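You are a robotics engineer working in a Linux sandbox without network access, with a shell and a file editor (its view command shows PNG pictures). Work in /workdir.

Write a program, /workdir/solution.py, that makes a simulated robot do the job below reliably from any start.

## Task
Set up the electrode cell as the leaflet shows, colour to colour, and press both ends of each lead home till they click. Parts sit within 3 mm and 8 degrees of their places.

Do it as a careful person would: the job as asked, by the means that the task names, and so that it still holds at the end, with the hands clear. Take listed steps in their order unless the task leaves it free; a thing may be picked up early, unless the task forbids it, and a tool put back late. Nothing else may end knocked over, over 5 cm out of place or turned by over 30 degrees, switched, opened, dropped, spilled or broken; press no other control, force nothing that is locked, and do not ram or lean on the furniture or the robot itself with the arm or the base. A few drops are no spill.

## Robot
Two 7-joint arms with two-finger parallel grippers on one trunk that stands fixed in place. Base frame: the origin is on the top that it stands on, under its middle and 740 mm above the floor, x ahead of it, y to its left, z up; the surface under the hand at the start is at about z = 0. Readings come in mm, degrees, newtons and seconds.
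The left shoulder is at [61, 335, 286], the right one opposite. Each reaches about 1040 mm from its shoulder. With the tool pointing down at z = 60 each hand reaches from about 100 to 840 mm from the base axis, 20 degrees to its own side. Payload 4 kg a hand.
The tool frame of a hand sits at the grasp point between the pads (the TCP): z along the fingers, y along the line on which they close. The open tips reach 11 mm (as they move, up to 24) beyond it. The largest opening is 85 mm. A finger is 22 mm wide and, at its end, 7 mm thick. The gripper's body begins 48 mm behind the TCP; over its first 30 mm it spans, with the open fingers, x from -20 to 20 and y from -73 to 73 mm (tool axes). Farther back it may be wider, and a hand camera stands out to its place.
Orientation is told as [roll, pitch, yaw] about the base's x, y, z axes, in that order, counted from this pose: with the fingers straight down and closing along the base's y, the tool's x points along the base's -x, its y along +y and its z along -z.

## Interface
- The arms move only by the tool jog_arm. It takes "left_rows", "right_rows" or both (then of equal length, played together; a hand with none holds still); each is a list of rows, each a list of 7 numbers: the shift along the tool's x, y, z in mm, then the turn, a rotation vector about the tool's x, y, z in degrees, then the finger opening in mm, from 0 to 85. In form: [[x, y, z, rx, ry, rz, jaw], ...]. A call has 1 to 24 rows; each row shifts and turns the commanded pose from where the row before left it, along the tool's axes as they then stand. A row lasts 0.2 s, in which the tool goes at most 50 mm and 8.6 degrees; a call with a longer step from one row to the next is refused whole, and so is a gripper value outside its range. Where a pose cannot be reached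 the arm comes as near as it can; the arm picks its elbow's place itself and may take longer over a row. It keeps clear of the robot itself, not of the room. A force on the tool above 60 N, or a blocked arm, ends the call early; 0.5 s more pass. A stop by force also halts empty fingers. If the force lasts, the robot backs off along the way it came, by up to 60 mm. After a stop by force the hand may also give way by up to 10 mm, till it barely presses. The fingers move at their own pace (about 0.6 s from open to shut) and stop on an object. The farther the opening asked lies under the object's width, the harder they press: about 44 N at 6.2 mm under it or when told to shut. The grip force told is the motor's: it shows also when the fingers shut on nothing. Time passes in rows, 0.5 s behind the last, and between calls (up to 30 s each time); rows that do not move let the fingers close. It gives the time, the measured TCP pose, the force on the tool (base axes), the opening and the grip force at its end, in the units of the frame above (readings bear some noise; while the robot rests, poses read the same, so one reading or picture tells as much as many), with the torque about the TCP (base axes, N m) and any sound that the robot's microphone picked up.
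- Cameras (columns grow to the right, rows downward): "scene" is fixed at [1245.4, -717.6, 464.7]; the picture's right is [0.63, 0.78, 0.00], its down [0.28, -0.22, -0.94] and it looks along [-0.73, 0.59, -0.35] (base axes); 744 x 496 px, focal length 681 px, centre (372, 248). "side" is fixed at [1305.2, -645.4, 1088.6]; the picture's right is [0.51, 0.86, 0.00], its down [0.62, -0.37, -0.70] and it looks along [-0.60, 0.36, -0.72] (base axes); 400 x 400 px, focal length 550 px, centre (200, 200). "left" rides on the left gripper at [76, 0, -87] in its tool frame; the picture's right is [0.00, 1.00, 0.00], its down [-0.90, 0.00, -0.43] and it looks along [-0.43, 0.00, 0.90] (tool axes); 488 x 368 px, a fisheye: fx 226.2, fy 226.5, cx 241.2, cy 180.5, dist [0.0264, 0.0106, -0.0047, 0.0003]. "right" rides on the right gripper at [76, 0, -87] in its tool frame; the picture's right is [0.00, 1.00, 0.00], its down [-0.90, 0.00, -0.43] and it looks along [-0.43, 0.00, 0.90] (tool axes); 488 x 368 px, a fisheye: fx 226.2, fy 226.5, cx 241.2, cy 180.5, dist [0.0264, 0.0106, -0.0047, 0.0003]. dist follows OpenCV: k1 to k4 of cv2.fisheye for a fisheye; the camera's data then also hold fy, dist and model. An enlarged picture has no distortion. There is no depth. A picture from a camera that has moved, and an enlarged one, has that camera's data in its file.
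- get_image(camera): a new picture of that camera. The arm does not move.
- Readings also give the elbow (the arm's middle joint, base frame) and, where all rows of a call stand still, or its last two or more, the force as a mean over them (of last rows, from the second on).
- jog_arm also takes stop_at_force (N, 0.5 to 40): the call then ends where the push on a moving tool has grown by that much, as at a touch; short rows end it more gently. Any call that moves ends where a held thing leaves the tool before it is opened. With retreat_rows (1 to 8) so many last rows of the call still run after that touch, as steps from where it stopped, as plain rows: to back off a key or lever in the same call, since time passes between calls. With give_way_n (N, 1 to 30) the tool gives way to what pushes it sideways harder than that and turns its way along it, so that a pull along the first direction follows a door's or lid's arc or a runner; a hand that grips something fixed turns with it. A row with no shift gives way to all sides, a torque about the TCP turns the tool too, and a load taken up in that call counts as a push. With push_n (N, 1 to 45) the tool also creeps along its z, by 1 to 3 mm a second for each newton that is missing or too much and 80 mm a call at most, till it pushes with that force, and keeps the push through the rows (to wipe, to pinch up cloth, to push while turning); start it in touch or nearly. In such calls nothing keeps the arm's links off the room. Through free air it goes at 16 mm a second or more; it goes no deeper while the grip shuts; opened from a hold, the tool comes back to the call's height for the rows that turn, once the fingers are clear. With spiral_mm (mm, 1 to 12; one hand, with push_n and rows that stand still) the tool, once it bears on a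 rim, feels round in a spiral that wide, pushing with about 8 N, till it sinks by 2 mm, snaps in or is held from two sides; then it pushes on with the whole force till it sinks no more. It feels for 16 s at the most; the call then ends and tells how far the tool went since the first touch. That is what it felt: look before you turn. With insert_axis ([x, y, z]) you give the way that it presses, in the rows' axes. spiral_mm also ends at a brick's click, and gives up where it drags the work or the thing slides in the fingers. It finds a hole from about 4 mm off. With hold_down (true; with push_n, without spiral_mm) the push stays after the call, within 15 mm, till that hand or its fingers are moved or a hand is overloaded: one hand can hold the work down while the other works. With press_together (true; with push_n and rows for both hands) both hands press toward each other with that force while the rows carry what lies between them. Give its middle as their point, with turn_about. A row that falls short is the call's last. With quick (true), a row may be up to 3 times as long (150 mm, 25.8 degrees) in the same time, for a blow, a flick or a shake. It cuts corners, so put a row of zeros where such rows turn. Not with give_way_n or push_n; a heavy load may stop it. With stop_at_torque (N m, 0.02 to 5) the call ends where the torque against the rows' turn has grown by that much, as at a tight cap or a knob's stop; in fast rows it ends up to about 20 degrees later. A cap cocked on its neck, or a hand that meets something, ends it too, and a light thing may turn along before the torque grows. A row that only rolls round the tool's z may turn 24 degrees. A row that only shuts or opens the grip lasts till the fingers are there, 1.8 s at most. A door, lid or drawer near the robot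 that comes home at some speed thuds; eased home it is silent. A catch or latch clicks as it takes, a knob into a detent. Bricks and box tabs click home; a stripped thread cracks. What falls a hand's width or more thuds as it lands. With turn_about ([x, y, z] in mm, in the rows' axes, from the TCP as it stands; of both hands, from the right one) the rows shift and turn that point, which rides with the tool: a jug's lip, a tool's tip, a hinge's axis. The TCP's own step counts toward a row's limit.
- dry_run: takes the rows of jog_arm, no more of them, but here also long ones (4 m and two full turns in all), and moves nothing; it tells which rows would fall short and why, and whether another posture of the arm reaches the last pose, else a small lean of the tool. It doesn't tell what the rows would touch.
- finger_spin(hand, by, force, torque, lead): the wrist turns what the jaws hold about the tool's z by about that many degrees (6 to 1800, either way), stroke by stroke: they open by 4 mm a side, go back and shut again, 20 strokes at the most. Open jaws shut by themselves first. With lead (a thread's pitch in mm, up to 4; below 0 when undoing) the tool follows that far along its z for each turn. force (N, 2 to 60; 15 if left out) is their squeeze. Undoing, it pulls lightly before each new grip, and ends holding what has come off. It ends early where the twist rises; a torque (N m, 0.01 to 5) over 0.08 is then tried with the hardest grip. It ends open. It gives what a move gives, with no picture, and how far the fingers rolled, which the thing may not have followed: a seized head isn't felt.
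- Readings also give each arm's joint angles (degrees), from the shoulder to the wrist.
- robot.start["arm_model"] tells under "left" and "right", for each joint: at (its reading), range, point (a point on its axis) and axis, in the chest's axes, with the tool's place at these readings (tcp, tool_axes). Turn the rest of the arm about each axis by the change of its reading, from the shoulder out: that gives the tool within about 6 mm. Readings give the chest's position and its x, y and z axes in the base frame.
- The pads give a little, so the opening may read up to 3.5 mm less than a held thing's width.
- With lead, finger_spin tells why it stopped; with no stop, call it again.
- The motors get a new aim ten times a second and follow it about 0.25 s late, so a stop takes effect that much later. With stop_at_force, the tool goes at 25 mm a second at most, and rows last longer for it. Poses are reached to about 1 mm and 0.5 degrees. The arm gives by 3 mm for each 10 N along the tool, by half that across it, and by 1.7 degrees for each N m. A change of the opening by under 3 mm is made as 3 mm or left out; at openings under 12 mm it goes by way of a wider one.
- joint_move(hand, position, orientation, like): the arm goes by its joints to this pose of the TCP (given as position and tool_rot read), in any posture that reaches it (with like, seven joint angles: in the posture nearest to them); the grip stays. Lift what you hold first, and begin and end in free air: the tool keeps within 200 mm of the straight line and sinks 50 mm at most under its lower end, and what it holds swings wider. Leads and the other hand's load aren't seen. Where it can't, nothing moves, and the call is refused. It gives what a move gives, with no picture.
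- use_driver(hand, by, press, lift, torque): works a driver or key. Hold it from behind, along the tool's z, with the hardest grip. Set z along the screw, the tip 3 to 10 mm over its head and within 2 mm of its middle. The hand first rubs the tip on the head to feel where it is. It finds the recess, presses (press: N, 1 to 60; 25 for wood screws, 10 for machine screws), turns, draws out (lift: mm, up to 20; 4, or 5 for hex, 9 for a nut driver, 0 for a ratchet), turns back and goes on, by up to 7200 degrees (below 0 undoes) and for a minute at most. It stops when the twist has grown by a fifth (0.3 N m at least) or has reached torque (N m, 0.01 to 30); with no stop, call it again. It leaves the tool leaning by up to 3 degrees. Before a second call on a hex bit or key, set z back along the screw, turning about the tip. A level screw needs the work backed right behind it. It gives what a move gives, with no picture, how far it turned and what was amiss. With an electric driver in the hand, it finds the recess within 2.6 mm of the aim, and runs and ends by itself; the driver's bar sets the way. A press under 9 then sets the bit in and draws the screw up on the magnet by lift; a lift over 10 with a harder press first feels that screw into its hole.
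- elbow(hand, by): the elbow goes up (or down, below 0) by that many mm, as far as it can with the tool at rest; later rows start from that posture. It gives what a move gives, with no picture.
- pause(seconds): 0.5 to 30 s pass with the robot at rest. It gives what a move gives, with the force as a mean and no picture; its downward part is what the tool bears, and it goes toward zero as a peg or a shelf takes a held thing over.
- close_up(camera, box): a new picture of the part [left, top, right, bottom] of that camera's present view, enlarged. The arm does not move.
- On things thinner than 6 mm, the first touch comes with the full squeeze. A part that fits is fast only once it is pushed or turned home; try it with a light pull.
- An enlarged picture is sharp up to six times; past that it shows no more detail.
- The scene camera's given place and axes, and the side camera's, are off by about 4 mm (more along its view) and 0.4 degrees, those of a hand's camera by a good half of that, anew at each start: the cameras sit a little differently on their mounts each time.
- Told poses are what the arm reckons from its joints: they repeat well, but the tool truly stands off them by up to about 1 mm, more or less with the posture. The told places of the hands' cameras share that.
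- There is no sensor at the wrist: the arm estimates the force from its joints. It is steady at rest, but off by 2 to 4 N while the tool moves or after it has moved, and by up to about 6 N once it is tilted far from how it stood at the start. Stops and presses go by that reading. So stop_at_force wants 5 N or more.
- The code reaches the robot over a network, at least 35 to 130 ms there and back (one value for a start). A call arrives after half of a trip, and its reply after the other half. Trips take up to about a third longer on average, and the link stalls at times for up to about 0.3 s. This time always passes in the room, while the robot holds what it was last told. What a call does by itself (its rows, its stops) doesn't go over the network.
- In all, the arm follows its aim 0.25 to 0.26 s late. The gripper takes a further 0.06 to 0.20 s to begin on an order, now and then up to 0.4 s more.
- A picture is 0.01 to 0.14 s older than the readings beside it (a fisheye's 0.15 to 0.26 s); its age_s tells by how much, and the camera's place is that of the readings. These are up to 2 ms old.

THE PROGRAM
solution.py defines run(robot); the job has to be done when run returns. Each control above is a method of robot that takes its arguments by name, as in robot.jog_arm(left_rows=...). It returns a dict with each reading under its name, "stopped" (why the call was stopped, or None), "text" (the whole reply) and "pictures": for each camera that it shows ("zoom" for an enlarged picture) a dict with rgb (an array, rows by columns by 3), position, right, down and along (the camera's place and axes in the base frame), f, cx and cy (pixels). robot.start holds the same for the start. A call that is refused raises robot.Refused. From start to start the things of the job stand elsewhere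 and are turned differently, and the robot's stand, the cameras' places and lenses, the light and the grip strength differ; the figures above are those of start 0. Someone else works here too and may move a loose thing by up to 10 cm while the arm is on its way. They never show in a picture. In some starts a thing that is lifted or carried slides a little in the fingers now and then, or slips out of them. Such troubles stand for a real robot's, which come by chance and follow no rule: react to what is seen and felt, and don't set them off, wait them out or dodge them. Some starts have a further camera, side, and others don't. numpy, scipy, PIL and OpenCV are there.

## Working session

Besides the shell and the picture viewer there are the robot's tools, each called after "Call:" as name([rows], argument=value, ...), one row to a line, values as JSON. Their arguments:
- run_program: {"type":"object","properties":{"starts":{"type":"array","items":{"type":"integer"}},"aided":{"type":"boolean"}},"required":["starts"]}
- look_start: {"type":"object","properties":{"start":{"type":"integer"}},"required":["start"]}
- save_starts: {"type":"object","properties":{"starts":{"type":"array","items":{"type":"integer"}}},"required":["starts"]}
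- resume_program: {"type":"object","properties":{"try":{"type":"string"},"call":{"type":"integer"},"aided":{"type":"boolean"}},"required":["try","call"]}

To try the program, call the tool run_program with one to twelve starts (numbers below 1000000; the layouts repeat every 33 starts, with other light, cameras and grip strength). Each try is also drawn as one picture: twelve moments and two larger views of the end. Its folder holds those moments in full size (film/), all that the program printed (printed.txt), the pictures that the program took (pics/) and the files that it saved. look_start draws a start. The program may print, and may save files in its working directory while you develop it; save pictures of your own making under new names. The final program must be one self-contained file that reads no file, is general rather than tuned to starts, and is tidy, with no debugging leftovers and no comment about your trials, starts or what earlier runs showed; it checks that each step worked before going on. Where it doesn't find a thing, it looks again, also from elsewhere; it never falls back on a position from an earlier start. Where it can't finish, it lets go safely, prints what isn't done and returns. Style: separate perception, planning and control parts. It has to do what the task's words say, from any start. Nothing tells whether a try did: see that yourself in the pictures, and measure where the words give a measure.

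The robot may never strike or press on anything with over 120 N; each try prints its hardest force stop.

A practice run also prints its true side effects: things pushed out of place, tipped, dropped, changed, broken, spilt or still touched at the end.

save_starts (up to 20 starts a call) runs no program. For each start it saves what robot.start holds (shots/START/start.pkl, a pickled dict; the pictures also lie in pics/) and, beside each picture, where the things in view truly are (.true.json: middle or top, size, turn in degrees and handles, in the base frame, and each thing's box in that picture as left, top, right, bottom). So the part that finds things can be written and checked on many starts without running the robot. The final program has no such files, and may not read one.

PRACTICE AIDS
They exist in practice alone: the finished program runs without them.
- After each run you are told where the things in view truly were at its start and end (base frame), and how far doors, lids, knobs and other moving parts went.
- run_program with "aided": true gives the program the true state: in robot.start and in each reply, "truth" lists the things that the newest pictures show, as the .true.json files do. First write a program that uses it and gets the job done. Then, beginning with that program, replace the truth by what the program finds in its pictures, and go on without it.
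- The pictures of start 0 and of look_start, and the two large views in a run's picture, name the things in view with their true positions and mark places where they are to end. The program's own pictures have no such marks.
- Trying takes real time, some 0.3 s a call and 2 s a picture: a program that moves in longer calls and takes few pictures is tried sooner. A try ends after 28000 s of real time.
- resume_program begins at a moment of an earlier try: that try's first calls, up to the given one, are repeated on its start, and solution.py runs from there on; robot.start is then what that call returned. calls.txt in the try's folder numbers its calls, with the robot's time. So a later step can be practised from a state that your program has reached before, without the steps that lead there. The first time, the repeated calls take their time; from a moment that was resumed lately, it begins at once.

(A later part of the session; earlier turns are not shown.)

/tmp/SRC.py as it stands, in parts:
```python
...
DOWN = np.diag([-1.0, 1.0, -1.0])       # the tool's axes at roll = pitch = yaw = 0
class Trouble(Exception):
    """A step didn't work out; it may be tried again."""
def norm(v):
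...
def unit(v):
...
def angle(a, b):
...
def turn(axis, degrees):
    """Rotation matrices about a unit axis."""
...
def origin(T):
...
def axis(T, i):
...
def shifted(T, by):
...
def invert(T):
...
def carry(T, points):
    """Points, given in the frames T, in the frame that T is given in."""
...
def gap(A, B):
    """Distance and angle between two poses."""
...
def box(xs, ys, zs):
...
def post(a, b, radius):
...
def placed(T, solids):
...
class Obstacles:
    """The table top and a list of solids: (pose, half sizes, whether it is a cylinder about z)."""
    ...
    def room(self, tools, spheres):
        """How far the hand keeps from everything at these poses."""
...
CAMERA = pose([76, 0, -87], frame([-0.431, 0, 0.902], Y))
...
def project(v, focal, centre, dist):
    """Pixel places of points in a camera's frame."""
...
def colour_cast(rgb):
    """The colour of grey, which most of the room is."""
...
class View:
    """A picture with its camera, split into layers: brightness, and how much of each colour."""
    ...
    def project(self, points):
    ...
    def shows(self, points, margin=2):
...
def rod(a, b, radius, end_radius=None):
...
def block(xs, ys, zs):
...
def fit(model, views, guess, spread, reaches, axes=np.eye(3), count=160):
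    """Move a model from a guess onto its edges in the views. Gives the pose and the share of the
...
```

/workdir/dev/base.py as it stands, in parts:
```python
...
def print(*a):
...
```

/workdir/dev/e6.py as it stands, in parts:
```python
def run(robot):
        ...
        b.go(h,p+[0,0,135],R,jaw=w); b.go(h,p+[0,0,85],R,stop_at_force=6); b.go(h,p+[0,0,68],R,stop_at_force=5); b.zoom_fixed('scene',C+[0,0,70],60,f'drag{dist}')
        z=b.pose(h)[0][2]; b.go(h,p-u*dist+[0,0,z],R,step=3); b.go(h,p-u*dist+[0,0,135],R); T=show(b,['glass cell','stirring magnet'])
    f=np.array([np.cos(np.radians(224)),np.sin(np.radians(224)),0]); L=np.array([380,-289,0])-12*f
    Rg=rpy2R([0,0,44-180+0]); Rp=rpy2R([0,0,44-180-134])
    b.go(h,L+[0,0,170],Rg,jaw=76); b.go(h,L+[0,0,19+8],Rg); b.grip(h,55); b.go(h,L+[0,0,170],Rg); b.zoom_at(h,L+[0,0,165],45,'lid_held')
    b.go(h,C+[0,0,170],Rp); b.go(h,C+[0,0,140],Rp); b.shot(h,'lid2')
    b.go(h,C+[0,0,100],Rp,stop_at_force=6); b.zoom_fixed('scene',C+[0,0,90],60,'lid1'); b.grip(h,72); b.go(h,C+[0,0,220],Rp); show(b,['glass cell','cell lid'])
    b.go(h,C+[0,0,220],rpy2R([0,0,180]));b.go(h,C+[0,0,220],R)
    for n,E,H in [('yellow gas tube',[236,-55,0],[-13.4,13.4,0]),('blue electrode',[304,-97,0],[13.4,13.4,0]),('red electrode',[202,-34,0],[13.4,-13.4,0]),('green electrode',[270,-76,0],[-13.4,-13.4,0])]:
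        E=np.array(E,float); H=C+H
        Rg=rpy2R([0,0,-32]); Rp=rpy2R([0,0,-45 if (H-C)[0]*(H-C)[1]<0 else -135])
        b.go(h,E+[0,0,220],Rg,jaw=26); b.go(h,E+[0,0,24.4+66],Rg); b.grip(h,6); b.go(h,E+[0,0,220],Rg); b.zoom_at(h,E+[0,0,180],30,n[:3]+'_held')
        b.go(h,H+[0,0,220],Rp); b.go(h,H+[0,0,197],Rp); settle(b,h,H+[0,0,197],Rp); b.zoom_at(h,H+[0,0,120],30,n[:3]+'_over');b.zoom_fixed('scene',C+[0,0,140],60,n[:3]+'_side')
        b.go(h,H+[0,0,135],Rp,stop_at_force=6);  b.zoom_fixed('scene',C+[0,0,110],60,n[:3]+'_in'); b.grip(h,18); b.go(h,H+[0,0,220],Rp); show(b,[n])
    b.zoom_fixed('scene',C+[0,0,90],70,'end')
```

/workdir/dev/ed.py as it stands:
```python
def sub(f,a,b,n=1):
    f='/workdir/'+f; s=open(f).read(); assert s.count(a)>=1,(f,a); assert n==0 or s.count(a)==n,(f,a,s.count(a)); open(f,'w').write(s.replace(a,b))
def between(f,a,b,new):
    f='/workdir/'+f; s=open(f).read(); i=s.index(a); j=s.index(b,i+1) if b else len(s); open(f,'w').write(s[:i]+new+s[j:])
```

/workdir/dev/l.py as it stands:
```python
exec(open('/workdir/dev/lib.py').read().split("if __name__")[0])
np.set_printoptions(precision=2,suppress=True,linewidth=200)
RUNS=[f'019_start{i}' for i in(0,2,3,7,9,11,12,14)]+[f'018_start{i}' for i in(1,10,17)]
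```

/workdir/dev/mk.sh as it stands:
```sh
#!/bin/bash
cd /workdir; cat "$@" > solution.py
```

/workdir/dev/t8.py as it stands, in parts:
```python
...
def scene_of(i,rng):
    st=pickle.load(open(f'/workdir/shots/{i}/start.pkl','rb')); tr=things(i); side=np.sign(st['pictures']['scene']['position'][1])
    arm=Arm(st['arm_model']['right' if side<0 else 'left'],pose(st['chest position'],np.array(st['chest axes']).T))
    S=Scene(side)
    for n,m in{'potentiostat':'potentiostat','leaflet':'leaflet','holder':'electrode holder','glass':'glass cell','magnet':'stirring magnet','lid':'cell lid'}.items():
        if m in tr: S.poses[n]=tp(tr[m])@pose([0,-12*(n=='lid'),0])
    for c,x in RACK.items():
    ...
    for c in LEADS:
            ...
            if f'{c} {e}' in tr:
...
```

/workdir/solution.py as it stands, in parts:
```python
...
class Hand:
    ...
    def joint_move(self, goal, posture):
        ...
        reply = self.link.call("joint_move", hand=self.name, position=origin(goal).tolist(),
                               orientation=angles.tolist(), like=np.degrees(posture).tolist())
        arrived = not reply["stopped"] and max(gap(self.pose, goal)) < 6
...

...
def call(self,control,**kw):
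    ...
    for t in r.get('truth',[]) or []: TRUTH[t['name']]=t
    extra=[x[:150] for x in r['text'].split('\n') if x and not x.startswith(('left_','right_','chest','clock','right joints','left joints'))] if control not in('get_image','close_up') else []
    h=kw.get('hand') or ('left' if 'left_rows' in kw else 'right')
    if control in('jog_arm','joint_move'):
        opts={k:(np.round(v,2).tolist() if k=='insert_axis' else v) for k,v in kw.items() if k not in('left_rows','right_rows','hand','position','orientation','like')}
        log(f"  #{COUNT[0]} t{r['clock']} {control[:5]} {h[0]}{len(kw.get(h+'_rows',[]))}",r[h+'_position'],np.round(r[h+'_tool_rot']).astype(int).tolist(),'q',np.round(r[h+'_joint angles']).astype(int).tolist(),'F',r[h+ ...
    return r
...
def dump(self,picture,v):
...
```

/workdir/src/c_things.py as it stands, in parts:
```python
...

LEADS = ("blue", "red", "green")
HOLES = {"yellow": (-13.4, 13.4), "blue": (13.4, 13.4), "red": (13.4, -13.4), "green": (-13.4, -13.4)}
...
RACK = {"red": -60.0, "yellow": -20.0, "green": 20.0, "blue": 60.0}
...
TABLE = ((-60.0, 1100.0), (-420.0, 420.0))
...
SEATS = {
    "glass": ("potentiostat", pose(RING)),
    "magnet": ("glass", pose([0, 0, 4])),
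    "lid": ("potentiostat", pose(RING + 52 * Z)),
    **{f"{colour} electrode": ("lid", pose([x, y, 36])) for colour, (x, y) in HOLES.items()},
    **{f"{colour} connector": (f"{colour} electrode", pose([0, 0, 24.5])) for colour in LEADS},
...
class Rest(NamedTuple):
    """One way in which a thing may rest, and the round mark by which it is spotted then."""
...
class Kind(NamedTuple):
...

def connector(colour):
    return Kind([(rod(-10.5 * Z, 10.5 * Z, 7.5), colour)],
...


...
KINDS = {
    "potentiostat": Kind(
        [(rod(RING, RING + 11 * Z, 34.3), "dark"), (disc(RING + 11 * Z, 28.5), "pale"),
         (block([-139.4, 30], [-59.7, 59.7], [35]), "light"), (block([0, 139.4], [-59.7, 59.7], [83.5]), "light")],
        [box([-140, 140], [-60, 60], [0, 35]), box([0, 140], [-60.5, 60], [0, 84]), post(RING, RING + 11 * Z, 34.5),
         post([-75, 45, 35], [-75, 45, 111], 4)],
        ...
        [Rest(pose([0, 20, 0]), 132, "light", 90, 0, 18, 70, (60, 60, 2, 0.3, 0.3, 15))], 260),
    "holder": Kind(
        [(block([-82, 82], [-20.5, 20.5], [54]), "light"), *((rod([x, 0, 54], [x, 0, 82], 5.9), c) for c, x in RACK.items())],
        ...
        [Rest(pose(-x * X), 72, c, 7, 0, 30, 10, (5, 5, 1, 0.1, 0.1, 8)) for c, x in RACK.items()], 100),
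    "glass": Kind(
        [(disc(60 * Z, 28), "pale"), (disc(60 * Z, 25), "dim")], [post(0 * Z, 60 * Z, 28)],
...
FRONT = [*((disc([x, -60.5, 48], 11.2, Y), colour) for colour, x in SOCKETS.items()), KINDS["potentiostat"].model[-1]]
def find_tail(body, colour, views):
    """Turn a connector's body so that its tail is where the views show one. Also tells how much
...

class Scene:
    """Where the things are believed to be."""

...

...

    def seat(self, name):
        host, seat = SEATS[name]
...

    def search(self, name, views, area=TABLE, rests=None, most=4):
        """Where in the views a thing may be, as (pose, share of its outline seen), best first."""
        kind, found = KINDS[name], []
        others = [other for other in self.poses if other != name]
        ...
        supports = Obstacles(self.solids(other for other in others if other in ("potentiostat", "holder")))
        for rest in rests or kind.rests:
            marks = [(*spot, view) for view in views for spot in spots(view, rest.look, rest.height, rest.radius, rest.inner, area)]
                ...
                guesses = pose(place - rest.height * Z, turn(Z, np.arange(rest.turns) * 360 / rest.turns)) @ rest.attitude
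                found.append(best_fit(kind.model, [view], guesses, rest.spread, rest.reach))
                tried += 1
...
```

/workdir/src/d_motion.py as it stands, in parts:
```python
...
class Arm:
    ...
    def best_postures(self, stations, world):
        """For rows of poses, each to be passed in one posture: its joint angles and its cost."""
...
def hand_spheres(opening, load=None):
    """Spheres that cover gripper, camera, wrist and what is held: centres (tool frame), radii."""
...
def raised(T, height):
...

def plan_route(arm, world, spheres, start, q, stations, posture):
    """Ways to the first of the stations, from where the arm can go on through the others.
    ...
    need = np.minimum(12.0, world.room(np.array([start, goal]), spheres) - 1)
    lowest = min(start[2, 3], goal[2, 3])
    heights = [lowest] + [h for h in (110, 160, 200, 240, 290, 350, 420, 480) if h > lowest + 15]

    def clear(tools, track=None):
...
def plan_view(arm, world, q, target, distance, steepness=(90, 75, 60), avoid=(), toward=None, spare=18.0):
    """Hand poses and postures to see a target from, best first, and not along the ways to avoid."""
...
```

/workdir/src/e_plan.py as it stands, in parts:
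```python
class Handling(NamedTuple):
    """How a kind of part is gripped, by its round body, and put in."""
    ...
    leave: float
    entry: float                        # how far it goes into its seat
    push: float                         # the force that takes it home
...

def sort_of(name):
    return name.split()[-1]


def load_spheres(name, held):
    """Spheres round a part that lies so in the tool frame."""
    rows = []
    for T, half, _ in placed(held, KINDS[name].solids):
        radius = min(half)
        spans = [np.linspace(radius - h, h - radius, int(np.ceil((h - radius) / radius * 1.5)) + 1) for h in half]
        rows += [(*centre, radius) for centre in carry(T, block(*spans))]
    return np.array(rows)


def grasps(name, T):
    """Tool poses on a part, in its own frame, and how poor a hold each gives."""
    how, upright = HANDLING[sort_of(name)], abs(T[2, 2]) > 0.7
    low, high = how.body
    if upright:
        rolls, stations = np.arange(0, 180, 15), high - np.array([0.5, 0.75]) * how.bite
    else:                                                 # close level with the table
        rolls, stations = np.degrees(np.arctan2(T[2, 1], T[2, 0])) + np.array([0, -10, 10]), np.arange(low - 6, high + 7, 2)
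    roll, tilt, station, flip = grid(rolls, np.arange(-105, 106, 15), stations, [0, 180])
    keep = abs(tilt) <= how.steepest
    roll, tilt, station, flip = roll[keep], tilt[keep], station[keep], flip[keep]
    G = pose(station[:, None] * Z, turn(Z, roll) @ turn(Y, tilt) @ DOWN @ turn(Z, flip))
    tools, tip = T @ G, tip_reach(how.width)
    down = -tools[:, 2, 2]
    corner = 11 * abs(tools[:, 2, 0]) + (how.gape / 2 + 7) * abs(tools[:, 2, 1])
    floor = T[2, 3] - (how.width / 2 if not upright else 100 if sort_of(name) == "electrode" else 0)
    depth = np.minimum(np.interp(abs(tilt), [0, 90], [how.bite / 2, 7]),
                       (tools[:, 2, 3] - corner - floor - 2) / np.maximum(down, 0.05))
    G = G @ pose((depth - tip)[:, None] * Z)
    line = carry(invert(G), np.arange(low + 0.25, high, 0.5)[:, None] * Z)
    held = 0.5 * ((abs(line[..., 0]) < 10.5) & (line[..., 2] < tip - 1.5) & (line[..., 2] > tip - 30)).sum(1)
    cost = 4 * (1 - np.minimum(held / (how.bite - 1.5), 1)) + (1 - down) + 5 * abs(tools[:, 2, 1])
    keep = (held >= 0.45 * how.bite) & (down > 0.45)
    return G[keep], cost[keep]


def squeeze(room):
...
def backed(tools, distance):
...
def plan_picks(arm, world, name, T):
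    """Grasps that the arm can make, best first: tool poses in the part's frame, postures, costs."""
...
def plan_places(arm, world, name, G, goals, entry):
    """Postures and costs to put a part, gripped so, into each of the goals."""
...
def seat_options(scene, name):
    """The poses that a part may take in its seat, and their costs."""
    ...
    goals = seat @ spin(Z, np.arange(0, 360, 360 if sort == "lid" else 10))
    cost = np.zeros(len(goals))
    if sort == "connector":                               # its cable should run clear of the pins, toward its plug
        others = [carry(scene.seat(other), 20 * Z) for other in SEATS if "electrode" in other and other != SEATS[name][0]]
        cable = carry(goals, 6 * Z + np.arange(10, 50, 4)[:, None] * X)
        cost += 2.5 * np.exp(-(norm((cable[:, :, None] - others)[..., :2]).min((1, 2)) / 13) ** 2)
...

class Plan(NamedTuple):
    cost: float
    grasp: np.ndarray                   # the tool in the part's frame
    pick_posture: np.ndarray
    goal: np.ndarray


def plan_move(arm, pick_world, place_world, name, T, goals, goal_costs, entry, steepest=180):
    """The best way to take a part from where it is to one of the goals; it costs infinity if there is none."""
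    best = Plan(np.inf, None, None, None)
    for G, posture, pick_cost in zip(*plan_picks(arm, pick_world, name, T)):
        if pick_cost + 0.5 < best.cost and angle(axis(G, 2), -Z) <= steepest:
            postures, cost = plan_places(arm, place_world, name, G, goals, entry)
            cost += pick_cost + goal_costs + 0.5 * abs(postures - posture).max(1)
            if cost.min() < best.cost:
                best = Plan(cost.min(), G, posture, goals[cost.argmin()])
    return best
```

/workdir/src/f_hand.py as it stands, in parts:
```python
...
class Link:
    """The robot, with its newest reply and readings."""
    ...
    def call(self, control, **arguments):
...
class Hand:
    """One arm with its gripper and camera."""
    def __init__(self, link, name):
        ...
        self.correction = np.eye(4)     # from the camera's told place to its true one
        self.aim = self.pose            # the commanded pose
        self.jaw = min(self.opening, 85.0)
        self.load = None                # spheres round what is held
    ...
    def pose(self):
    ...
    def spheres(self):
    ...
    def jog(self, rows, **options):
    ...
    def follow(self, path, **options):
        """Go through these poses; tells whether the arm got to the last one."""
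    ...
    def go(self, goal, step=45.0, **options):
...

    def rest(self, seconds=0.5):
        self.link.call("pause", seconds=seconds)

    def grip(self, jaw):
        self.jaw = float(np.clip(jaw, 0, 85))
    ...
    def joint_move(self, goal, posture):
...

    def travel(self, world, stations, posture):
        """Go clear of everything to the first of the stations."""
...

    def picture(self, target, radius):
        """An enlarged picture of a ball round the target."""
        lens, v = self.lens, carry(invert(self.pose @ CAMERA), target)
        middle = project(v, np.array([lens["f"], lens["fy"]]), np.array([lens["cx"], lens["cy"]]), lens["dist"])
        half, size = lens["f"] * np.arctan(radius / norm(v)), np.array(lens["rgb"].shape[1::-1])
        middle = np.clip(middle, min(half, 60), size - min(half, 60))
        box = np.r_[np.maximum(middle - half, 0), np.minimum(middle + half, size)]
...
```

View /tmp/v.png

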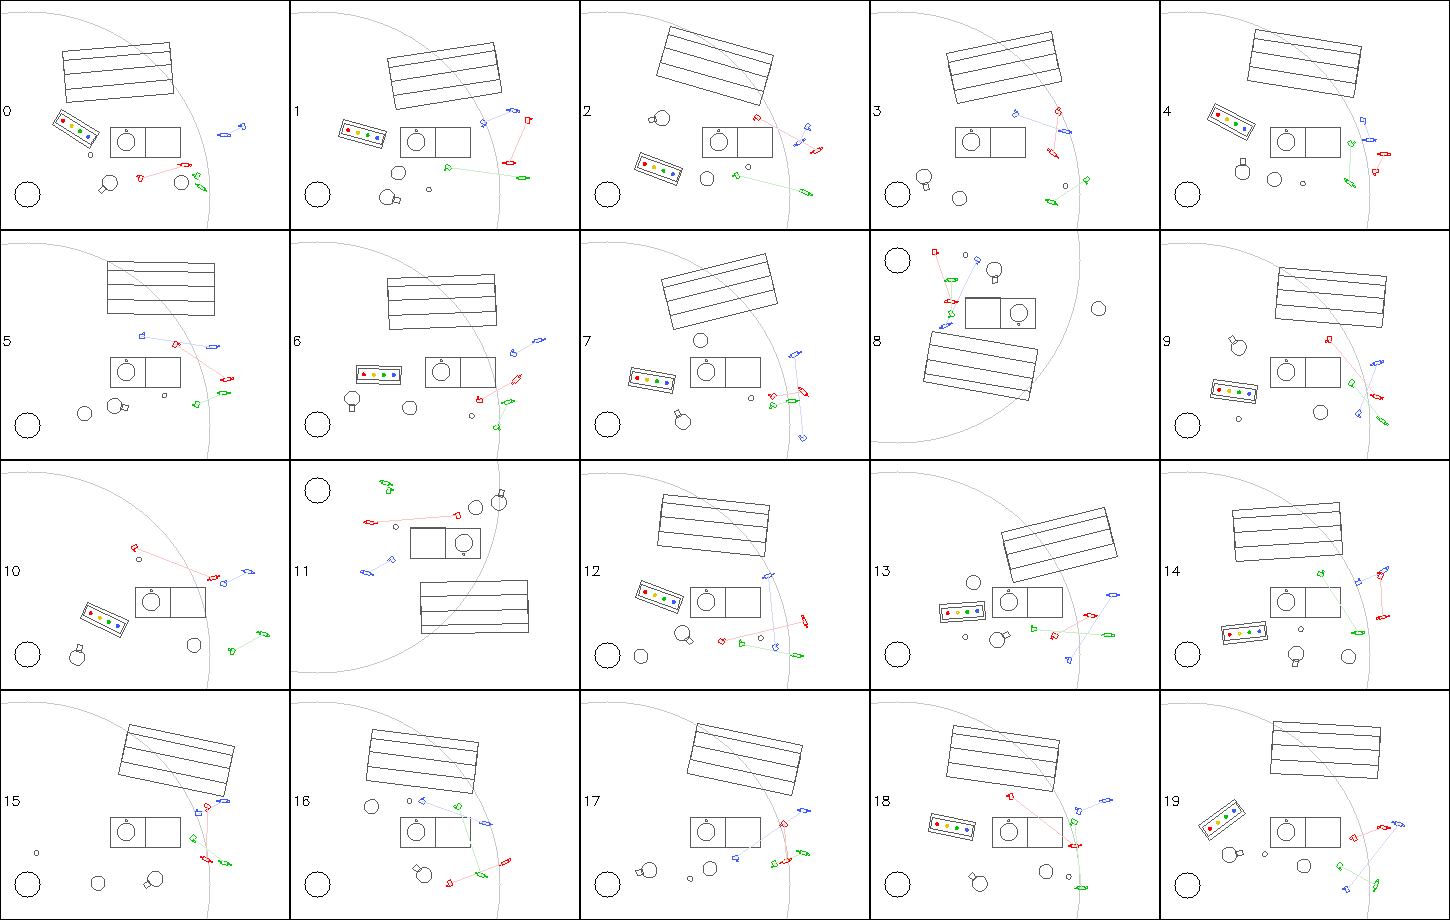

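```bash
cd /workdir; cat > /tmp/ed1.py <<'E'
exec(open('/workdir/dev/ed.py').read())
# ---- things
sub('src/c_things.py','LEADS = ("blue", "red", "green")','LEADS = ("blue", "green", "red")')
sub('src/c_things.py','''def connector(colour):''','''def holder(colours):
    """The holder with these electrodes in it."""
    heads = [(rod([RACK[c], 0, 54], [RACK[c], 0, 82], 5.9), c) for c in colours]
    return Kind([(block([-82, 82], [-20.5, 20.5], [54]), "light"), *heads],
                [box([-83, 83], [-22, 22], [0, 55]), box([-89, 89], [-36, 36], [0, 10])],
                [Rest(pose(-RACK[c] * X), 72, c, 7, 0, 30, 10, (5, 5, 1, 0.1, 0.1, 8)) for c in colours[:2]], 100)


def connector(colour):''')
between('src/c_things.py','    "holder": Kind(','    "glass": Kind(','    "holder": holder(list(HOLES)),\n')
between('src/c_things.py','class Scene:','    def seat(self','''def sort_of(name):
    return name.split()[-1]


def middle(name, T):
    return carry(T, KINDS[name].model[0][0].mean(0))


def around(place, reach):
    return [(place[i] - reach, place[i] + reach) for i in (0, 1)]


class Scene:
    """Where the things are believed to be."""

    def __init__(self, open_side):
        self.open_side, self.kinds, self.poses, self.seated, self.racked = open_side, dict(KINDS), {}, set(), list(HOLES)
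        self.fixed = [post([60, y, 0], [60, y, 335], 52) for y in (-330, 330)]          # the robot's own columns
        self.fixed += [post(0 * Z, 150 * Z, 75), post(0 * Z, 1000 * Z, 30), box([-430, -230], [-999, 999], [0, 1500]),
                       box([-999, 2000], sorted([-420 * open_side, -620 * open_side]), [0, 1500])]      # and the walls

    def solids(self, names):
        return [solid for name in names if name in self.poses for solid in placed(self.poses[name], KINDS[name].solids)]

    def obstacles(self, without=(), floor=0.0):
        unknown = [] if "leaflet" in self.poses else [box([150, 1150], [-600, 600], [0, 270])]
        return Obstacles(self.fixed + unknown + self.solids(name for name in self.poses if name not in without), floor)

    def cruise(self):
        """The height above which no cable hangs."""
        return 175.0 if any(sort_of(name) == "connector" for name in self.seated) else 0.0

    def note(self, name, T):
        self.poses[name] = T
        if name == "holder":
            self.poses.update({f"{colour} electrode": T @ pose([RACK[colour], 0, 68]) for colour in self.racked})

    def unrack(self, name):
        self.racked = [colour for colour in self.racked if f"{colour} electrode" != name]
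        self.kinds["holder"] = holder(self.racked)

''')
sub('src/c_things.py','''    def search(self, name, views, area=TABLE, rests=None, most=4):''','''    def search(self, name, views, area=TABLE, most=4):''')
sub('src/c_things.py','kind, found = KINDS[name], []','kind, found = self.kinds[name], []')
sub('src/c_things.py','for rest in rests or kind.rests:','for rest in kind.rests:')
between('src/e_plan.py','def sort_of(name):','def load_spheres','')
# ---- motion
sub('src/d_motion.py','def plan_route(arm, world, spheres, start, q, stations, posture):','def plan_route(arm, world, spheres, start, q, stations, posture, cruise):')
sub('src/d_motion.py','''    lowest = min(start[2, 3], goal[2, 3])
''','''    below = (spheres[1] - spheres[0] @ np.array([start, goal])[:, 2, :3].T.reshape(3, 2).T[:, :, None])[..., 0].max() if False else max((spheres[1] - spheres[0] @ T[2, :3]).max() for T in (start, goal))
    lowest = max(min(start[2, 3], goal[2, 3]), cruise + below)
''')
sub('src/d_motion.py','(spheres[1] - spheres[0] @ np.array([start, goal])[:, 2, :3].T.reshape(3, 2).T[:, :, None])[..., 0].max() if False else ','')
# ---- hand
sub('src/f_hand.py','''        self.aim = self.pose            # the commanded pose
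''','''        self.cast = np.ones(3)
        self.aim = self.pose            # the commanded pose
''')
between('src/f_hand.py','    def rest(self','    def grip(','''    def feel(self, goal, step=2.5, force=6.0):
        """Go slowly till the tool touches something; tells whether it got there untouched."""
        return self.go(goal, step, stop_at_force=force)

    def settle(self, goal):
        """Go to a pose and take up what the arm falls short of it."""
        self.go(goal)
        for _ in range(3):
            error = origin(goal) - origin(self.pose)
            if not 0.35 < norm(error) < 4:
                break
            self.go(shifted(self.aim, 0.6 * error))

    def rest(self, seconds=0.5):
        self.link.call("pause", seconds=seconds)

''')
between('src/f_hand.py','    def travel(self','    def picture(','''    def travel(self, world, stations, posture, cruise=0.0):
        """Go clear of everything to the first of the stations; tells whether there was a way."""
        for _ in range(3):
            start = self.aim
            for legs in plan_route(self.arm, world, self.spheres(), start, self.joints, stations, posture, cruise):
                try:
                    if all(self.follow(T) if like is None else self.joint_move(T, like) for T, like in legs):
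                        return True
                except Trouble:
                    pass
                if self.link.reply["stopped"]:
                    raise Trouble("the arm was stopped on its way")
                if gap(start, self.aim)[0] > 0:
                    break
            else:
                break
        return False

    def view(self, picture):
        return View(picture, self.pose @ self.correction @ invert(self.pose), self.cast)

    def balance_colours(self):
        self.cast = colour_cast(self.link.call("get_image", camera=self.name)["pictures"][self.name]["rgb"])

''')
between('src/f_hand.py','        lens, v = self.lens','        half, size =','''        self.rest()
        lens, v = self.lens, carry(invert(self.pose @ CAMERA), target)
        spot = project(v, np.array([lens["f"], lens["fy"]]), np.array([lens["cx"], lens["cy"]]), lens["dist"])
''')
between('src/f_hand.py','        middle = np.clip',None,'''        spot = np.clip(spot, min(half, 60), size - min(half, 60))
        corners = np.r_[np.maximum(spot - half, 0), np.minimum(spot + half, size)]
        reply = self.link.call("close_up", camera=self.name, box=[int(round(c)) for c in corners])
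        return self.view(reply["pictures"]["zoom"])
''')
E
python /tmp/ed1.py
cat > src/g_observer.py <<'E'


class Observer:
    """Takes a hand's camera where it is needed, and keeps the scene up to date."""

    TILES = ((520, 140), (180, 140), (860, 140), (700, -110))       # ahead, and toward the open side
    FINE = (3.0, 2.2, 1.6, 1.2, 1.0)

    def __init__(self, hand, scene):
        self.hand, self.scene, self.views = hand, scene, []

    def stand_over(self, target, distance, steepness, **wishes):
        hand, world = self.hand, self.scene.obstacles()
        for scale in (1.0, 1.35, 1.8):
            for tool, posture in plan_view(hand.arm, world, hand.joints, target, distance * scale, steepness, **wishes):
                if hand.travel(world, [tool], posture, self.scene.cruise()):
                    return
        raise Trouble("there is no place to look from")

    def look(self, target, radius, distance=200.0, steepness=(75, 90, 60, 45), **wishes):
        self.stand_over(target, distance, steepness, **wishes)
        return self.hand.picture(target, radius)

    def survey(self, steepness=(90, 75, 60)):
        """Pictures of the whole table."""
        return [self.look(np.array([x, y * self.scene.open_side, 0.0]), 290, 520, steepness, spare=340) for x, y in self.TILES]

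    def calibrate(self):
        """Learn the camera's colours and its true place, against the table."""
        hand = self.hand
        hand.grip(85)
        for x, y in self.TILES:
            self.stand_over(np.array([x, y * self.scene.open_side, 0.0]), 520, (90, 75, 60), spare=340)
            hand.balance_colours()
            views = [hand.picture(carry(hand.pose, [5, y, -8]), 28) for y in (-48, 48)]
            correction, share = calibrate(views, hand.pose, hand.opening)
            if share > 0.6:
                hand.correction = correction
                return

    def sketch(self, names, views, area=TABLE):
        """Note roughly where these things are."""
        for name in names:
            self.scene.poses.pop(name, None)
        for name in names:
            for T in self.candidates(name, views, area)[:1]:
                self.scene.note(name, T)

    def candidates(self, name, views, area=TABLE):
        """Where the views may show a thing, best first, but not where another is known to be."""
        rivals = [middle(other, T) for other, T in self.scene.poses.items()
                  if other != name and (other in self.scene.seated or "electrode" in other or other in ("potentiostat", "lid"))
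                  and name != "holder"]
        return [T for T, share in self.scene.search(name, views, area)
                if share > 0.6 * KINDS[name].enough and all(norm(middle(name, T) - rival) > 14 for rival in rivals)]

    def inspect(self, name, T):
        """Look closely, from two sides, where a thing may be; note its pose if it is there."""
        kind, views = self.scene.kinds[name], []
        distance, spare = max(200.0, 2.6 * kind.size), min(kind.size + 5, 60)
        for _ in range(2):
            target = middle(name, T)
            views = [self.look(target, kind.size + 25, distance, spare=spare)]
            found = [one for one in self.scene.search(name, views, around(target, kind.size + 30), 3) if one[1] > 0.8 * kind.enough]
            if not found:
                return False
            T = found[0][0]
            if norm(middle(name, T) - target) < 20:
                break
        views.append(self.look(middle(name, T), kind.size + 20, distance, (65, 80, 50), avoid=[views[0].eye - target], spare=spare))
        T, share = fit(kind.model, views, T, self.freedom(name, T), (5.0, 4.0, *self.FINE))
        if sort_of(name) == "connector":
            T, margin = find_tail(T, name.split()[0], views)
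            twin = self.scene.search(name.replace("connector", "plug"), views[:1], around(origin(T), 20), 1)
            if margin < 0.08 or any(rival > max(share, 0.5) for _, rival in twin):
                return False
        if share < kind.enough:
            return False
        self.scene.note(name, T)
        self.views = views
        return True

    @staticmethod
    def freedom(name, T):
        """How far a rough pose may be off: what stands keeps its height and stays upright."""
        return (3, 3, 3, 8, 8, 8) if abs(T[2, 2]) < 0.99 else (3, 3, 0.7, 0.2, 0.2, 4)

    def locate(self, name):
        """Find a thing: where it was last seen, then round there, then all over the table."""
        last = self.scene.poses.get(name)
        if last is not None:
            if self.inspect(name, last):
                return
            self.scene.poses.pop(name)
            place = origin(last) * [1, 1, 0]
            nearby = self.look(place, 190, 380, (90, 75, 60), spare=100)
            if any(self.inspect(name, T) for T in self.candidates(name, [nearby], around(place, 220))[:3]):
                return
        for steepness in ((90, 75, 60), (60, 75)):
            if any(self.inspect(name, T) for T in self.candidates(name, self.survey(steepness))[:4]):
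                return
        raise Trouble(f"the {name} isn't found")

    def refine(self, name, model=None, target=None, radius=None):
        """Correct a thing's pose by a picture from where the hand is; tells how well it shows."""
        kind, T = self.scene.kinds[name], self.scene.poses[name]
        view = self.hand.picture(middle(name, T) if target is None else target, radius or kind.size + 10)
        spread = np.array(self.freedom(name, T)) / 2
        T, share = fit(model or kind.model, [view], T, spread, self.FINE)
        if share > 0.6 * kind.enough:
            self.scene.poses[name] = T
        return share > 0.6 * kind.enough

    def in_hand(self, name, held):
        """How a part lies in the tool frame, as it is seen between the fingers."""
        kind, tool = KINDS[name], self.hand.pose
        view = self.hand.picture(middle(name, tool @ held), kind.size + 10)
        T, share = fit(kind.model, [view], tool @ held, (1.5, 0.4, 0.7, 0.4, 2, 1), self.FINE, tool[:3, :3])
        return invert(tool) @ T, share
E
cat > src/h_worker.py <<'E'


class Worker:
    """Takes parts and puts them where they belong."""

    def __init__(self, hand, scene, observer):
        self.hand, self.scene, self.observer = hand, scene, observer
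        self.held = None                # the part's pose in the tool frame

    def travel(self, world, stations, posture):
        if not self.hand.travel(world, stations, posture, self.scene.cruise()):
            raise Trouble("the hand finds no way")

    def take(self, name, plan):
        """Grip a part and lift it clear."""
        hand, scene, how = self.hand, self.scene, HANDLING[sort_of(name)]
        tool = scene.poses[name] @ plan.grasp
        hand.grip(how.gape)
        self.travel(scene.obstacles(), [backed(tool, HOVER), tool], plan.pick_posture)
        if not self.observer.refine(name):
            raise Trouble(f"the {name} isn't where it was")
        tool = shifted(tool, (middle(name, scene.poses[name]) - middle(name, tool @ invert(plan.grasp))) * [1, 1, 0])
        hand.feel(backed(tool, 25), 5) and hand.settle(backed(tool, 20))
        hand.feel(tool)
        if gap(hand.pose, tool)[0] > 2.5:
            hand.go(backed(tool, HOVER))
            raise Trouble(f"the fingers don't get round the {name}")
        hand.grip(how.hold)
        if abs(hand.opening - how.width + 1) > 2.5:
            hand.grip(how.gape)
            hand.go(backed(tool, HOVER))
            raise Trouble(f"the fingers don't hold the {name}")
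        self.held = centred(name, invert(hand.pose) @ scene.poses.pop(name))
        hand.load = load_spheres(name, self.held)
        scene.unrack(name)
        hand.go(shifted(hand.aim, 12 * Z), 6)
        hand.go(shifted(hand.aim, how.lift * Z), 20)
        self.check_grip(name)

    def check_grip(self, name):
        how = HANDLING[sort_of(name)]
        if self.hand.opening < (how.width + how.hold) / 2 - 0.5:
            self.held = self.hand.load = None
            raise Trouble(f"the {name} has slipped out")

    def let_go(self, name):
        hand, how = self.hand, HANDLING[sort_of(name)]
        self.scene.poses[name] = hand.pose @ self.held
        hand.go(hand.pose)
        hand.grip(how.leave)
        self.held = hand.load = None
        if name == "magnet":
            hand.grip(12)
        hand.go(backed(hand.aim, 20), 7)
        hand.go(backed(hand.aim, 30))

    def insert(self, name, plan):
        """Carry the held part to its seat and put it in."""
        hand, scene, how = self.hand, self.scene, HANDLING[sort_of(name)]
        host = SEATS[name][0]
        in_host, out = invert(scene.poses[host]) @ plan.goal, axis(plan.goal, 2)
        tool = plan.goal @ invert(self.held)
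        self.travel(scene.obstacles(), [shifted(tool, out * (how.entry + STANDOFF)), tool], plan.place_posture)
        self.check_grip(name)
        self.held, _ = self.observer.in_hand(name, self.held)
        mouth = origin(plan.goal) + out * how.mouth
        self.observer.refine(host, FRONT if sort_of(name) == "plug" else None, mouth, 70 if sort_of(name) == "plug" else 50)
        tool = scene.poses[host] @ in_host @ invert(self.held)
        hand.settle(shifted(tool, out * (how.entry + 3)))
        home = shifted(hand.aim, -out * (how.entry + 3))
        if name == "magnet":
            hand.feel(home)
            return
        hand.feel(shifted(home, -4 * out), 2)
        short = (origin(hand.pose) - origin(tool)) @ out
        if short > 2 or how.push > 10:
            hand.jog(np.zeros((2, 6)), push_n=how.push, spiral_mm=4, insert_axis=(-out @ hand.pose[:3, :3]).tolist())
            hand.aim = hand.pose
            short = (origin(hand.pose) - origin(tool)) @ out
        if short > 2.5:
            raise Trouble(f"the {name} doesn't go in")
E
cat > src/i_job.py <<'E'


# ======================================================================================
# The job
# ======================================================================================

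class Job:
    def __init__(self, robot):
        link = Link(robot)
        open_side = np.sign(robot.start["pictures"]["scene"]["position"][1])
        self.hand, self.idle = (Hand(link, name) for name in ("left", "right")[::int(open_side)])
        self.scene = Scene(open_side)
        self.observer = Observer(self.hand, self.scene)
        self.worker = Worker(self.hand, self.scene, self.observer)

    def prepare(self):
        """Take the idle arm out of the way and get to know the table."""
        scene, observer, idle = self.scene, self.observer, self.idle
        for hand in (idle, self.hand):
            hand.go(raised(hand.aim, 380))
        world = Obstacles(scene.obstacles().solids + self.hand.solids())
        spots_ = pose([300, -270 * scene.open_side, 500], DOWN @ turn(Z, np.arange(0, 360, 30.0)))
        spots_ = spots_[world.room(spots_, hand_spheres(85)) > 20]
        postures, cost = idle.arm.best_postures(spots_[:, None], world)
        best = np.argmin(cost + abs(postures - idle.joints).max(-1))
        idle.travel(world, [spots_[best]], postures[best])
        scene.fixed += idle.solids()
        observer.calibrate()
        observer.sketch(["potentiostat", "leaflet", "holder", "lid", "glass", "magnet"], observer.survey())
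        observer.locate("potentiostat")
        observer.locate("holder")

    def install(self, name):
        scene, worker = self.scene, self.worker
        if name.split()[0] not in scene.racked:
            self.observer.locate(name)
        plan = plan_install(self.hand.arm, scene, name, scene.poses[name])
        if plan.cost == np.inf:
            raise Trouble("no plan")
        worker.take(name, plan)
        worker.insert(name, plan)
        worker.let_go(name)
        scene.seated.add(name)
        scene.poses[name] = scene.seat(name) if sort_of(name) != "connector" else scene.poses[name]


def run(robot):
    job = Job(robot)
    job.prepare()
    for name in list(SEATS)[:7]:
        job.install(name)
E
cat > /tmp/ed2.py <<'E'
exec(open('/workdir/dev/ed.py').read())
between('src/e_plan.py','    entry: float ','def load_spheres','''    lift: float                         # how far it is lifted clear
    entry: float                        # how far it goes into its seat
    mouth: float                        # how far the seat's mouth lies behind the seated part's origin
    push: float                         # the force that takes it home


HOVER = 60.0                            # the hand takes a last look from so far before a grasp
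STANDOFF = 16.0                         # and with the part so far before its seat's mouth
HANDLING = {
    "glass": Handling(56, (25, 60), 22, 30, 72, 52, 66, 15, 11, 11, 8),
    "magnet": Handling(19, (0, 11), 5, 45, 29, 15.5, 20, 15, 47, 46, 0),
    "lid": Handling(60, (8, 22), 12, 30, 76, 55, 70, 15, 10, 8, 8),
    "electrode": Handling(12, (-14, 14), 17, 105, 22, 6, 18, 48, 44, -14, 8),
    "connector": Handling(15, (-10.5, 10.5), 13, 105, 22, 5, 21, 25, 10, -15, 25),
    "plug": Handling(12, (-7, 14), 19, 105, 20, 3, 18, 25, 14, -14, 26),
}


def centred(name, held):
    """How a round part lies in the tool frame once the pads have closed on it."""
    along = axis(held, 2)
    flat = unit(along * [1, 0, 1])
    place = middle(name, held) if name != "lid" else origin(held)
    R = turn(unit(np.cross(along, flat)), angle(along, flat))
    return pose(place * [1, 0, 1], R) @ shifted(held, -place)


''')
between('src/e_plan.py','class Plan(NamedTuple)',None,'''class Plan(NamedTuple):
    cost: float = np.inf                # infinity if there is no way
    grasp: np.ndarray = None            # the tool in the part's frame
    pick_posture: np.ndarray = None
    goal: np.ndarray = None
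    place_posture: np.ndarray = None


def plan_install(arm, scene, name, T):
    """The best way to take a part from this pose to its seat."""
    host, how = SEATS[name][0], HANDLING[sort_of(name)]
    goals, goal_costs = seat_options(scene, name)
    entry = axis(goals[0], 2) * (how.entry + STANDOFF)
    world = scene.obstacles([name, host if host != "potentiostat" else "glass"], -5)
    best = Plan()
    for G, posture, pick_cost in zip(*plan_picks(arm, scene.obstacles([name], -5), name, T)):
        if pick_cost + 0.5 < best.cost and (name != "magnet" or angle(axis(G, 2), -Z) < 1):
            postures, cost = plan_places(arm, world, name, G, goals, entry)
            cost += pick_cost + goal_costs + 0.5 * abs(postures - posture).max(1)
            if cost.min() < best.cost:
                best = Plan(cost.min(), G, posture, goals[cost.argmin()], postures[cost.argmin()])
    return best
''')
sub('src/e_plan.py','''    cost = np.zeros(len(goals))
''','''    cost = np.zeros(len(goals))
    if sort == "magnet":                                  # the fingers don't reach the glass's floor
        goals = shifted(goals, 10 * Z)
''')
sub('src/e_plan.py','high - np.array([0.5, 0.75]) * how.bite','high - np.array([0.5, 0.75][:1 + (name != "magnet")]) * how.bite')
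E
python /tmp/ed2.py; sed -n '/^def grasps/,/^def squeeze/p' src/e_plan.py | head -8; grep -n "83\|38.8" dev/e6.py dev/e7.py | head
```

```text
def grasps(name, T):
    """Tool poses on a part, in its own frame, and how poor a hold each gives."""
    how, upright = HANDLING[sort_of(name)], abs(T[2, 2]) > 0.7
    low, high = how.body
    if upright:
        rolls, stations = np.arange(0, 180, 15), high - np.array([0.5, 0.75][:1 + (name != "magnet")]) * how.bite
    else:                                                 # close level with the table
        rolls, stations = np.degrees(np.arctan2(T[2, 1], T[2, 0])) + np.array([0, -10, 10]), np.arange(low - 6, high + 7, 2)
dev/e6.py:12:    b.go(h,C+[0,0,83],R,stop_at_force=5); show(b,['glass cell','stirring magnet'])
```

```bash
cd /workdir; cat > /tmp/ed3.py <<'E'
exec(open('/workdir/dev/ed.py').read())
sub('src/e_plan.py','Handling(19, (0, 11), 5, 45, 29, 15.5, 20, 15, 47, 46, 0)','Handling(19, (0, 11), 4, 45, 29, 15.5, 20, 15, 45, 45, 0)')
sub('src/e_plan.py','goals = shifted(goals, 10 * Z)','goals = shifted(goals, 11.5 * Z)')
sub('src/e_plan.py','held / (how.bite - 1.5)','held / (0.88 * how.bite - 0.5)')
E
python /tmp/ed3.py
cat > dev/dbg.py <<'E'


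# ---- dev harness ----
import pickle, builtins, time, os, functools, traceback
np.set_printoptions(precision=1,suppress=True,linewidth=200)
def log(*a):
    with open('log.txt','a') as f: builtins.print(*a,file=f)
TAG=['']; COUNT=[0]; TRUTH={}; CLOCK=[0]
_call=Link.call
def call(self,control,**kw):
    try: r=_call(self,control,**kw)
    except Trouble as e:
        log('  REFUSED',e); raise
    COUNT[0]+=1; CLOCK[0]=r['clock']
    for t in r.get('truth',[]) or []: TRUTH[t['name']]=dict(t,n=COUNT[0])
    extra=[x[:150] for x in r['text'].split('\n') if x and not x.startswith(('left_','right_','chest','clock','right joints','left joints'))] if control not in('get_image','close_up') else []
    h=kw.get('hand') or ('left' if 'left_rows' in kw else 'right')
    if control in('jog_arm','joint_move'):
        opts={k:(np.round(v,2).tolist() if k=='insert_axis' else v) for k,v in kw.items() if k not in('left_rows','right_rows','hand','position','orientation','like')}
        log(f"  #{COUNT[0]} t{r['clock']} {control[:5]} {h[0]}{len(kw.get(h+'_rows',[]))}",r[h+'_position'],np.round(r[h+'_tool_rot']).astype(int).tolist(),'F',r[h+'_force'],'o',r[h+'_opening'],opts or '',extra or '')
    return r
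Link.call=call
_view=Hand.view
def view(self,picture):
    v=_view(self,picture)
    n=f"v{COUNT[0]:04d}_{TAG[0].replace(' ','-')}"
    os.makedirs('v',exist_ok=True)
    pic={k:x for k,x in picture.items() if k!='rgb'}; pic['png']=cv2.imencode('.png',picture['rgb'][...,::-1],[cv2.IMWRITE_PNG_COMPRESSION,1])[1]
    pickle.dump(dict(pic=pic,hand=self.name,tool=self.pose,opening=self.opening,correction=self.correction,cast=self.cast,truth=dict(TRUTH),clock=CLOCK[0],
        poses=dict(SCENE[0].poses) if SCENE else {},seated=set(SCENE[0].seated) if SCENE else set(),held=getattr(WORKER[0],'held',None) if WORKER else None),open('v/'+n+'.pkl','wb'))
    return v
Hand.view=view
SCENE=[]; WORKER=[]
_ji=Job.__init__
def ji(self,robot):
    _ji(self,robot); SCENE.append(self.scene); WORKER.append(self.worker)
    for t in robot.start.get('truth',[]): TRUTH[t['name']]=dict(t,n=0)
Job.__init__=ji
TN={'holder':'electrode holder','glass':'glass cell','magnet':'stirring magnet','lid':'cell lid','yellow electrode':'yellow gas tube'}
def tr(name):
    t=TRUTH.get(TN.get(name,name))
    return f"true#{t['n']} {np.array(t['centre']).astype(int).tolist()} y{t['yaw']:.0f} t{t['tilt']}" if t else ''
def fmt(x):
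    if isinstance(x,Plan): return f"Plan({x.cost:.1f})" if x.grasp is None else f"Plan({x.cost:.1f} tilt {np.degrees(np.arctan2(x.grasp[2,0],-x.grasp[2,2])):.0f} G{origin(x.grasp)} to {fmt(x.goal)})"
    if isinstance(x,np.ndarray) and x.shape==(4,4): return f"{origin(x)}z{np.round(axis(x,2),2).tolist()}y{np.degrees(np.arctan2(x[1,0],x[0,0])):.1f}"
    if isinstance(x,(float,np.floating)): return f"{x:.2f}"
    if isinstance(x,tuple): return ' '.join(map(fmt,x))
    return str(x)[:60]
DEPTH=[0]
def trace(owner,fn,tag=True,pose_=True,pre=False):
    f=getattr(owner,fn) if owner else globals()[fn]
    def g(*a,**k):
        name=next((x for x in a if isinstance(x,str)),''); old=TAG[0]; P=SCENE[0].poses if SCENE else {}; was=P.get(name)
        if tag: TAG[0]=f"{fn}-{name}"
        if pre: log('>'+' '*DEPTH[0]+f"#{COUNT[0]} {fn} {name} ...")
        DEPTH[0]+=1; t=time.process_time()
        try: r=f(*a,**k)
        except Trouble as e:
            log('>'+' '*(DEPTH[0]-1)+f"#{COUNT[0]} {fn} {name} TROUBLE {e}",tr(name)); raise
        finally: DEPTH[0]-=1; TAG[0]=old
        now=P.get(name); t=time.process_time()-t
        log('>'+' '*DEPTH[0]+f"#{COUNT[0]} {fn} {name}",'' if r is None else '= '+fmt(r),*([fmt(now),f"d{origin(now)-origin(was)}" if was is not None and now is not was else '',tr(name)] if pose_ and now is not None else []),f'cpu{t:.0f}' if t>3 else '')
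        return r
    setattr(owner,fn,g) if owner else globals().__setitem__(fn,g)
for fn in('inspect','refine','in_hand','survey','calibrate','check','seen_seated'):
    if hasattr(Observer,fn): trace(Observer,fn)
for fn in('take','insert','let_go','put_down','centre_magnet','press_home'):
    if hasattr(Worker,fn): trace(Worker,fn,pose_=fn=='let_go')
for fn in('install','fetch'):
    if hasattr(Job,fn): trace(Job,fn,pre=True)
for fn in('plan_install','plan_fetch','plan_nudge'):
    if fn in globals(): trace(None,fn,False,False)
_sk=Observer.sketch
def sk(self,names,*a,**k):
    _sk(self,names,*a,**k)
    for n in names: log('> sketch',n,fmt(self.scene.poses.get(n)),tr(n))
Observer.sketch=sk
_fit=fit
def fit(*a,**k):
    r=_fit(*a,**k)
    if traceback.extract_stack(limit=2)[0].name not in('best_fit','<genexpr>','<listcomp>','calibrate'): log(f'>      share {r[1]:.2f}')
    return r
_run=run
def run(robot):
    try: _run(robot)
    except Exception as e: log('> EXC',traceback.format_exc()[-900:]); builtins.print('EXC',repr(e))
    log('> end cpu',round(time.process_time()),'clock',CLOCK[0])
E
dev/mk.sh src/*.py dev/dbg.py; python -c "exec(open('/workdir/solution.py').read())" && python - <<'E'
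exec(open('/workdir/dev/t8.py').read().split("if __name__")[0])
rng=np.random.default_rng(0); S,arm=scene_of(0,rng)
for n in SEATS:
    p=plan_install(arm,S,n,S.poses[n]); print(n,p.cost,None if p.grasp is None else (origin(p.grasp),axis(p.grasp,2)))
    S.poses[n]=S.seat(n) if p.goal is None else p.goal
E
```

```text
glass 0.6774212874503307 (array([ 1.25,  2.17, 52.84]), array([-0.13, -0.22, -0.97]))
magnet 2.4799516174127456 (array([ 0.  ,  0.  , 31.37]), array([ 0.,  0., -1.]))
lid 1.35282044095789 (array([-0.  , -6.39, 27.07]), array([ 0.  ,  0.5 , -0.87]))
yellow electrode 1.2403035692727225 (array([ 0.  ,  4.21, 21.2 ]), array([-0.  , -0.26, -0.97]))
blue electrode 1.205801318789362 (array([ 1.09,  4.06, 21.2 ]), array([-0.07, -0.25, -0.97]))
red electrode 1.537841440178584 (array([ 3.64,  2.1 , 21.2 ]), array([-0.22, -0.13, -0.97]))
green electrode 2.2363826390099373 (array([ 0. ,  0. , 21.5]), array([ 0.,  0., -1.]))
blue connector inf None
green connector 6.4906035372585045 (array([  0.  ,  18.97, -10.5 ]), array([-0., -1., -0.]))
red connector 4.599260224863881 (array([  0.  , -20.98,  -4.88]), array([-0.  ,  0.97, -0.26]))
blue plug inf None
green plug 4.25200335323823 (array([  0. , -20.5,  11. ]), array([-0.,  1., -0.]))
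red plug 3.5798044868541448 (array([  0. , -20.5,  13. ]), array([-0.,  1., -0.]))
```

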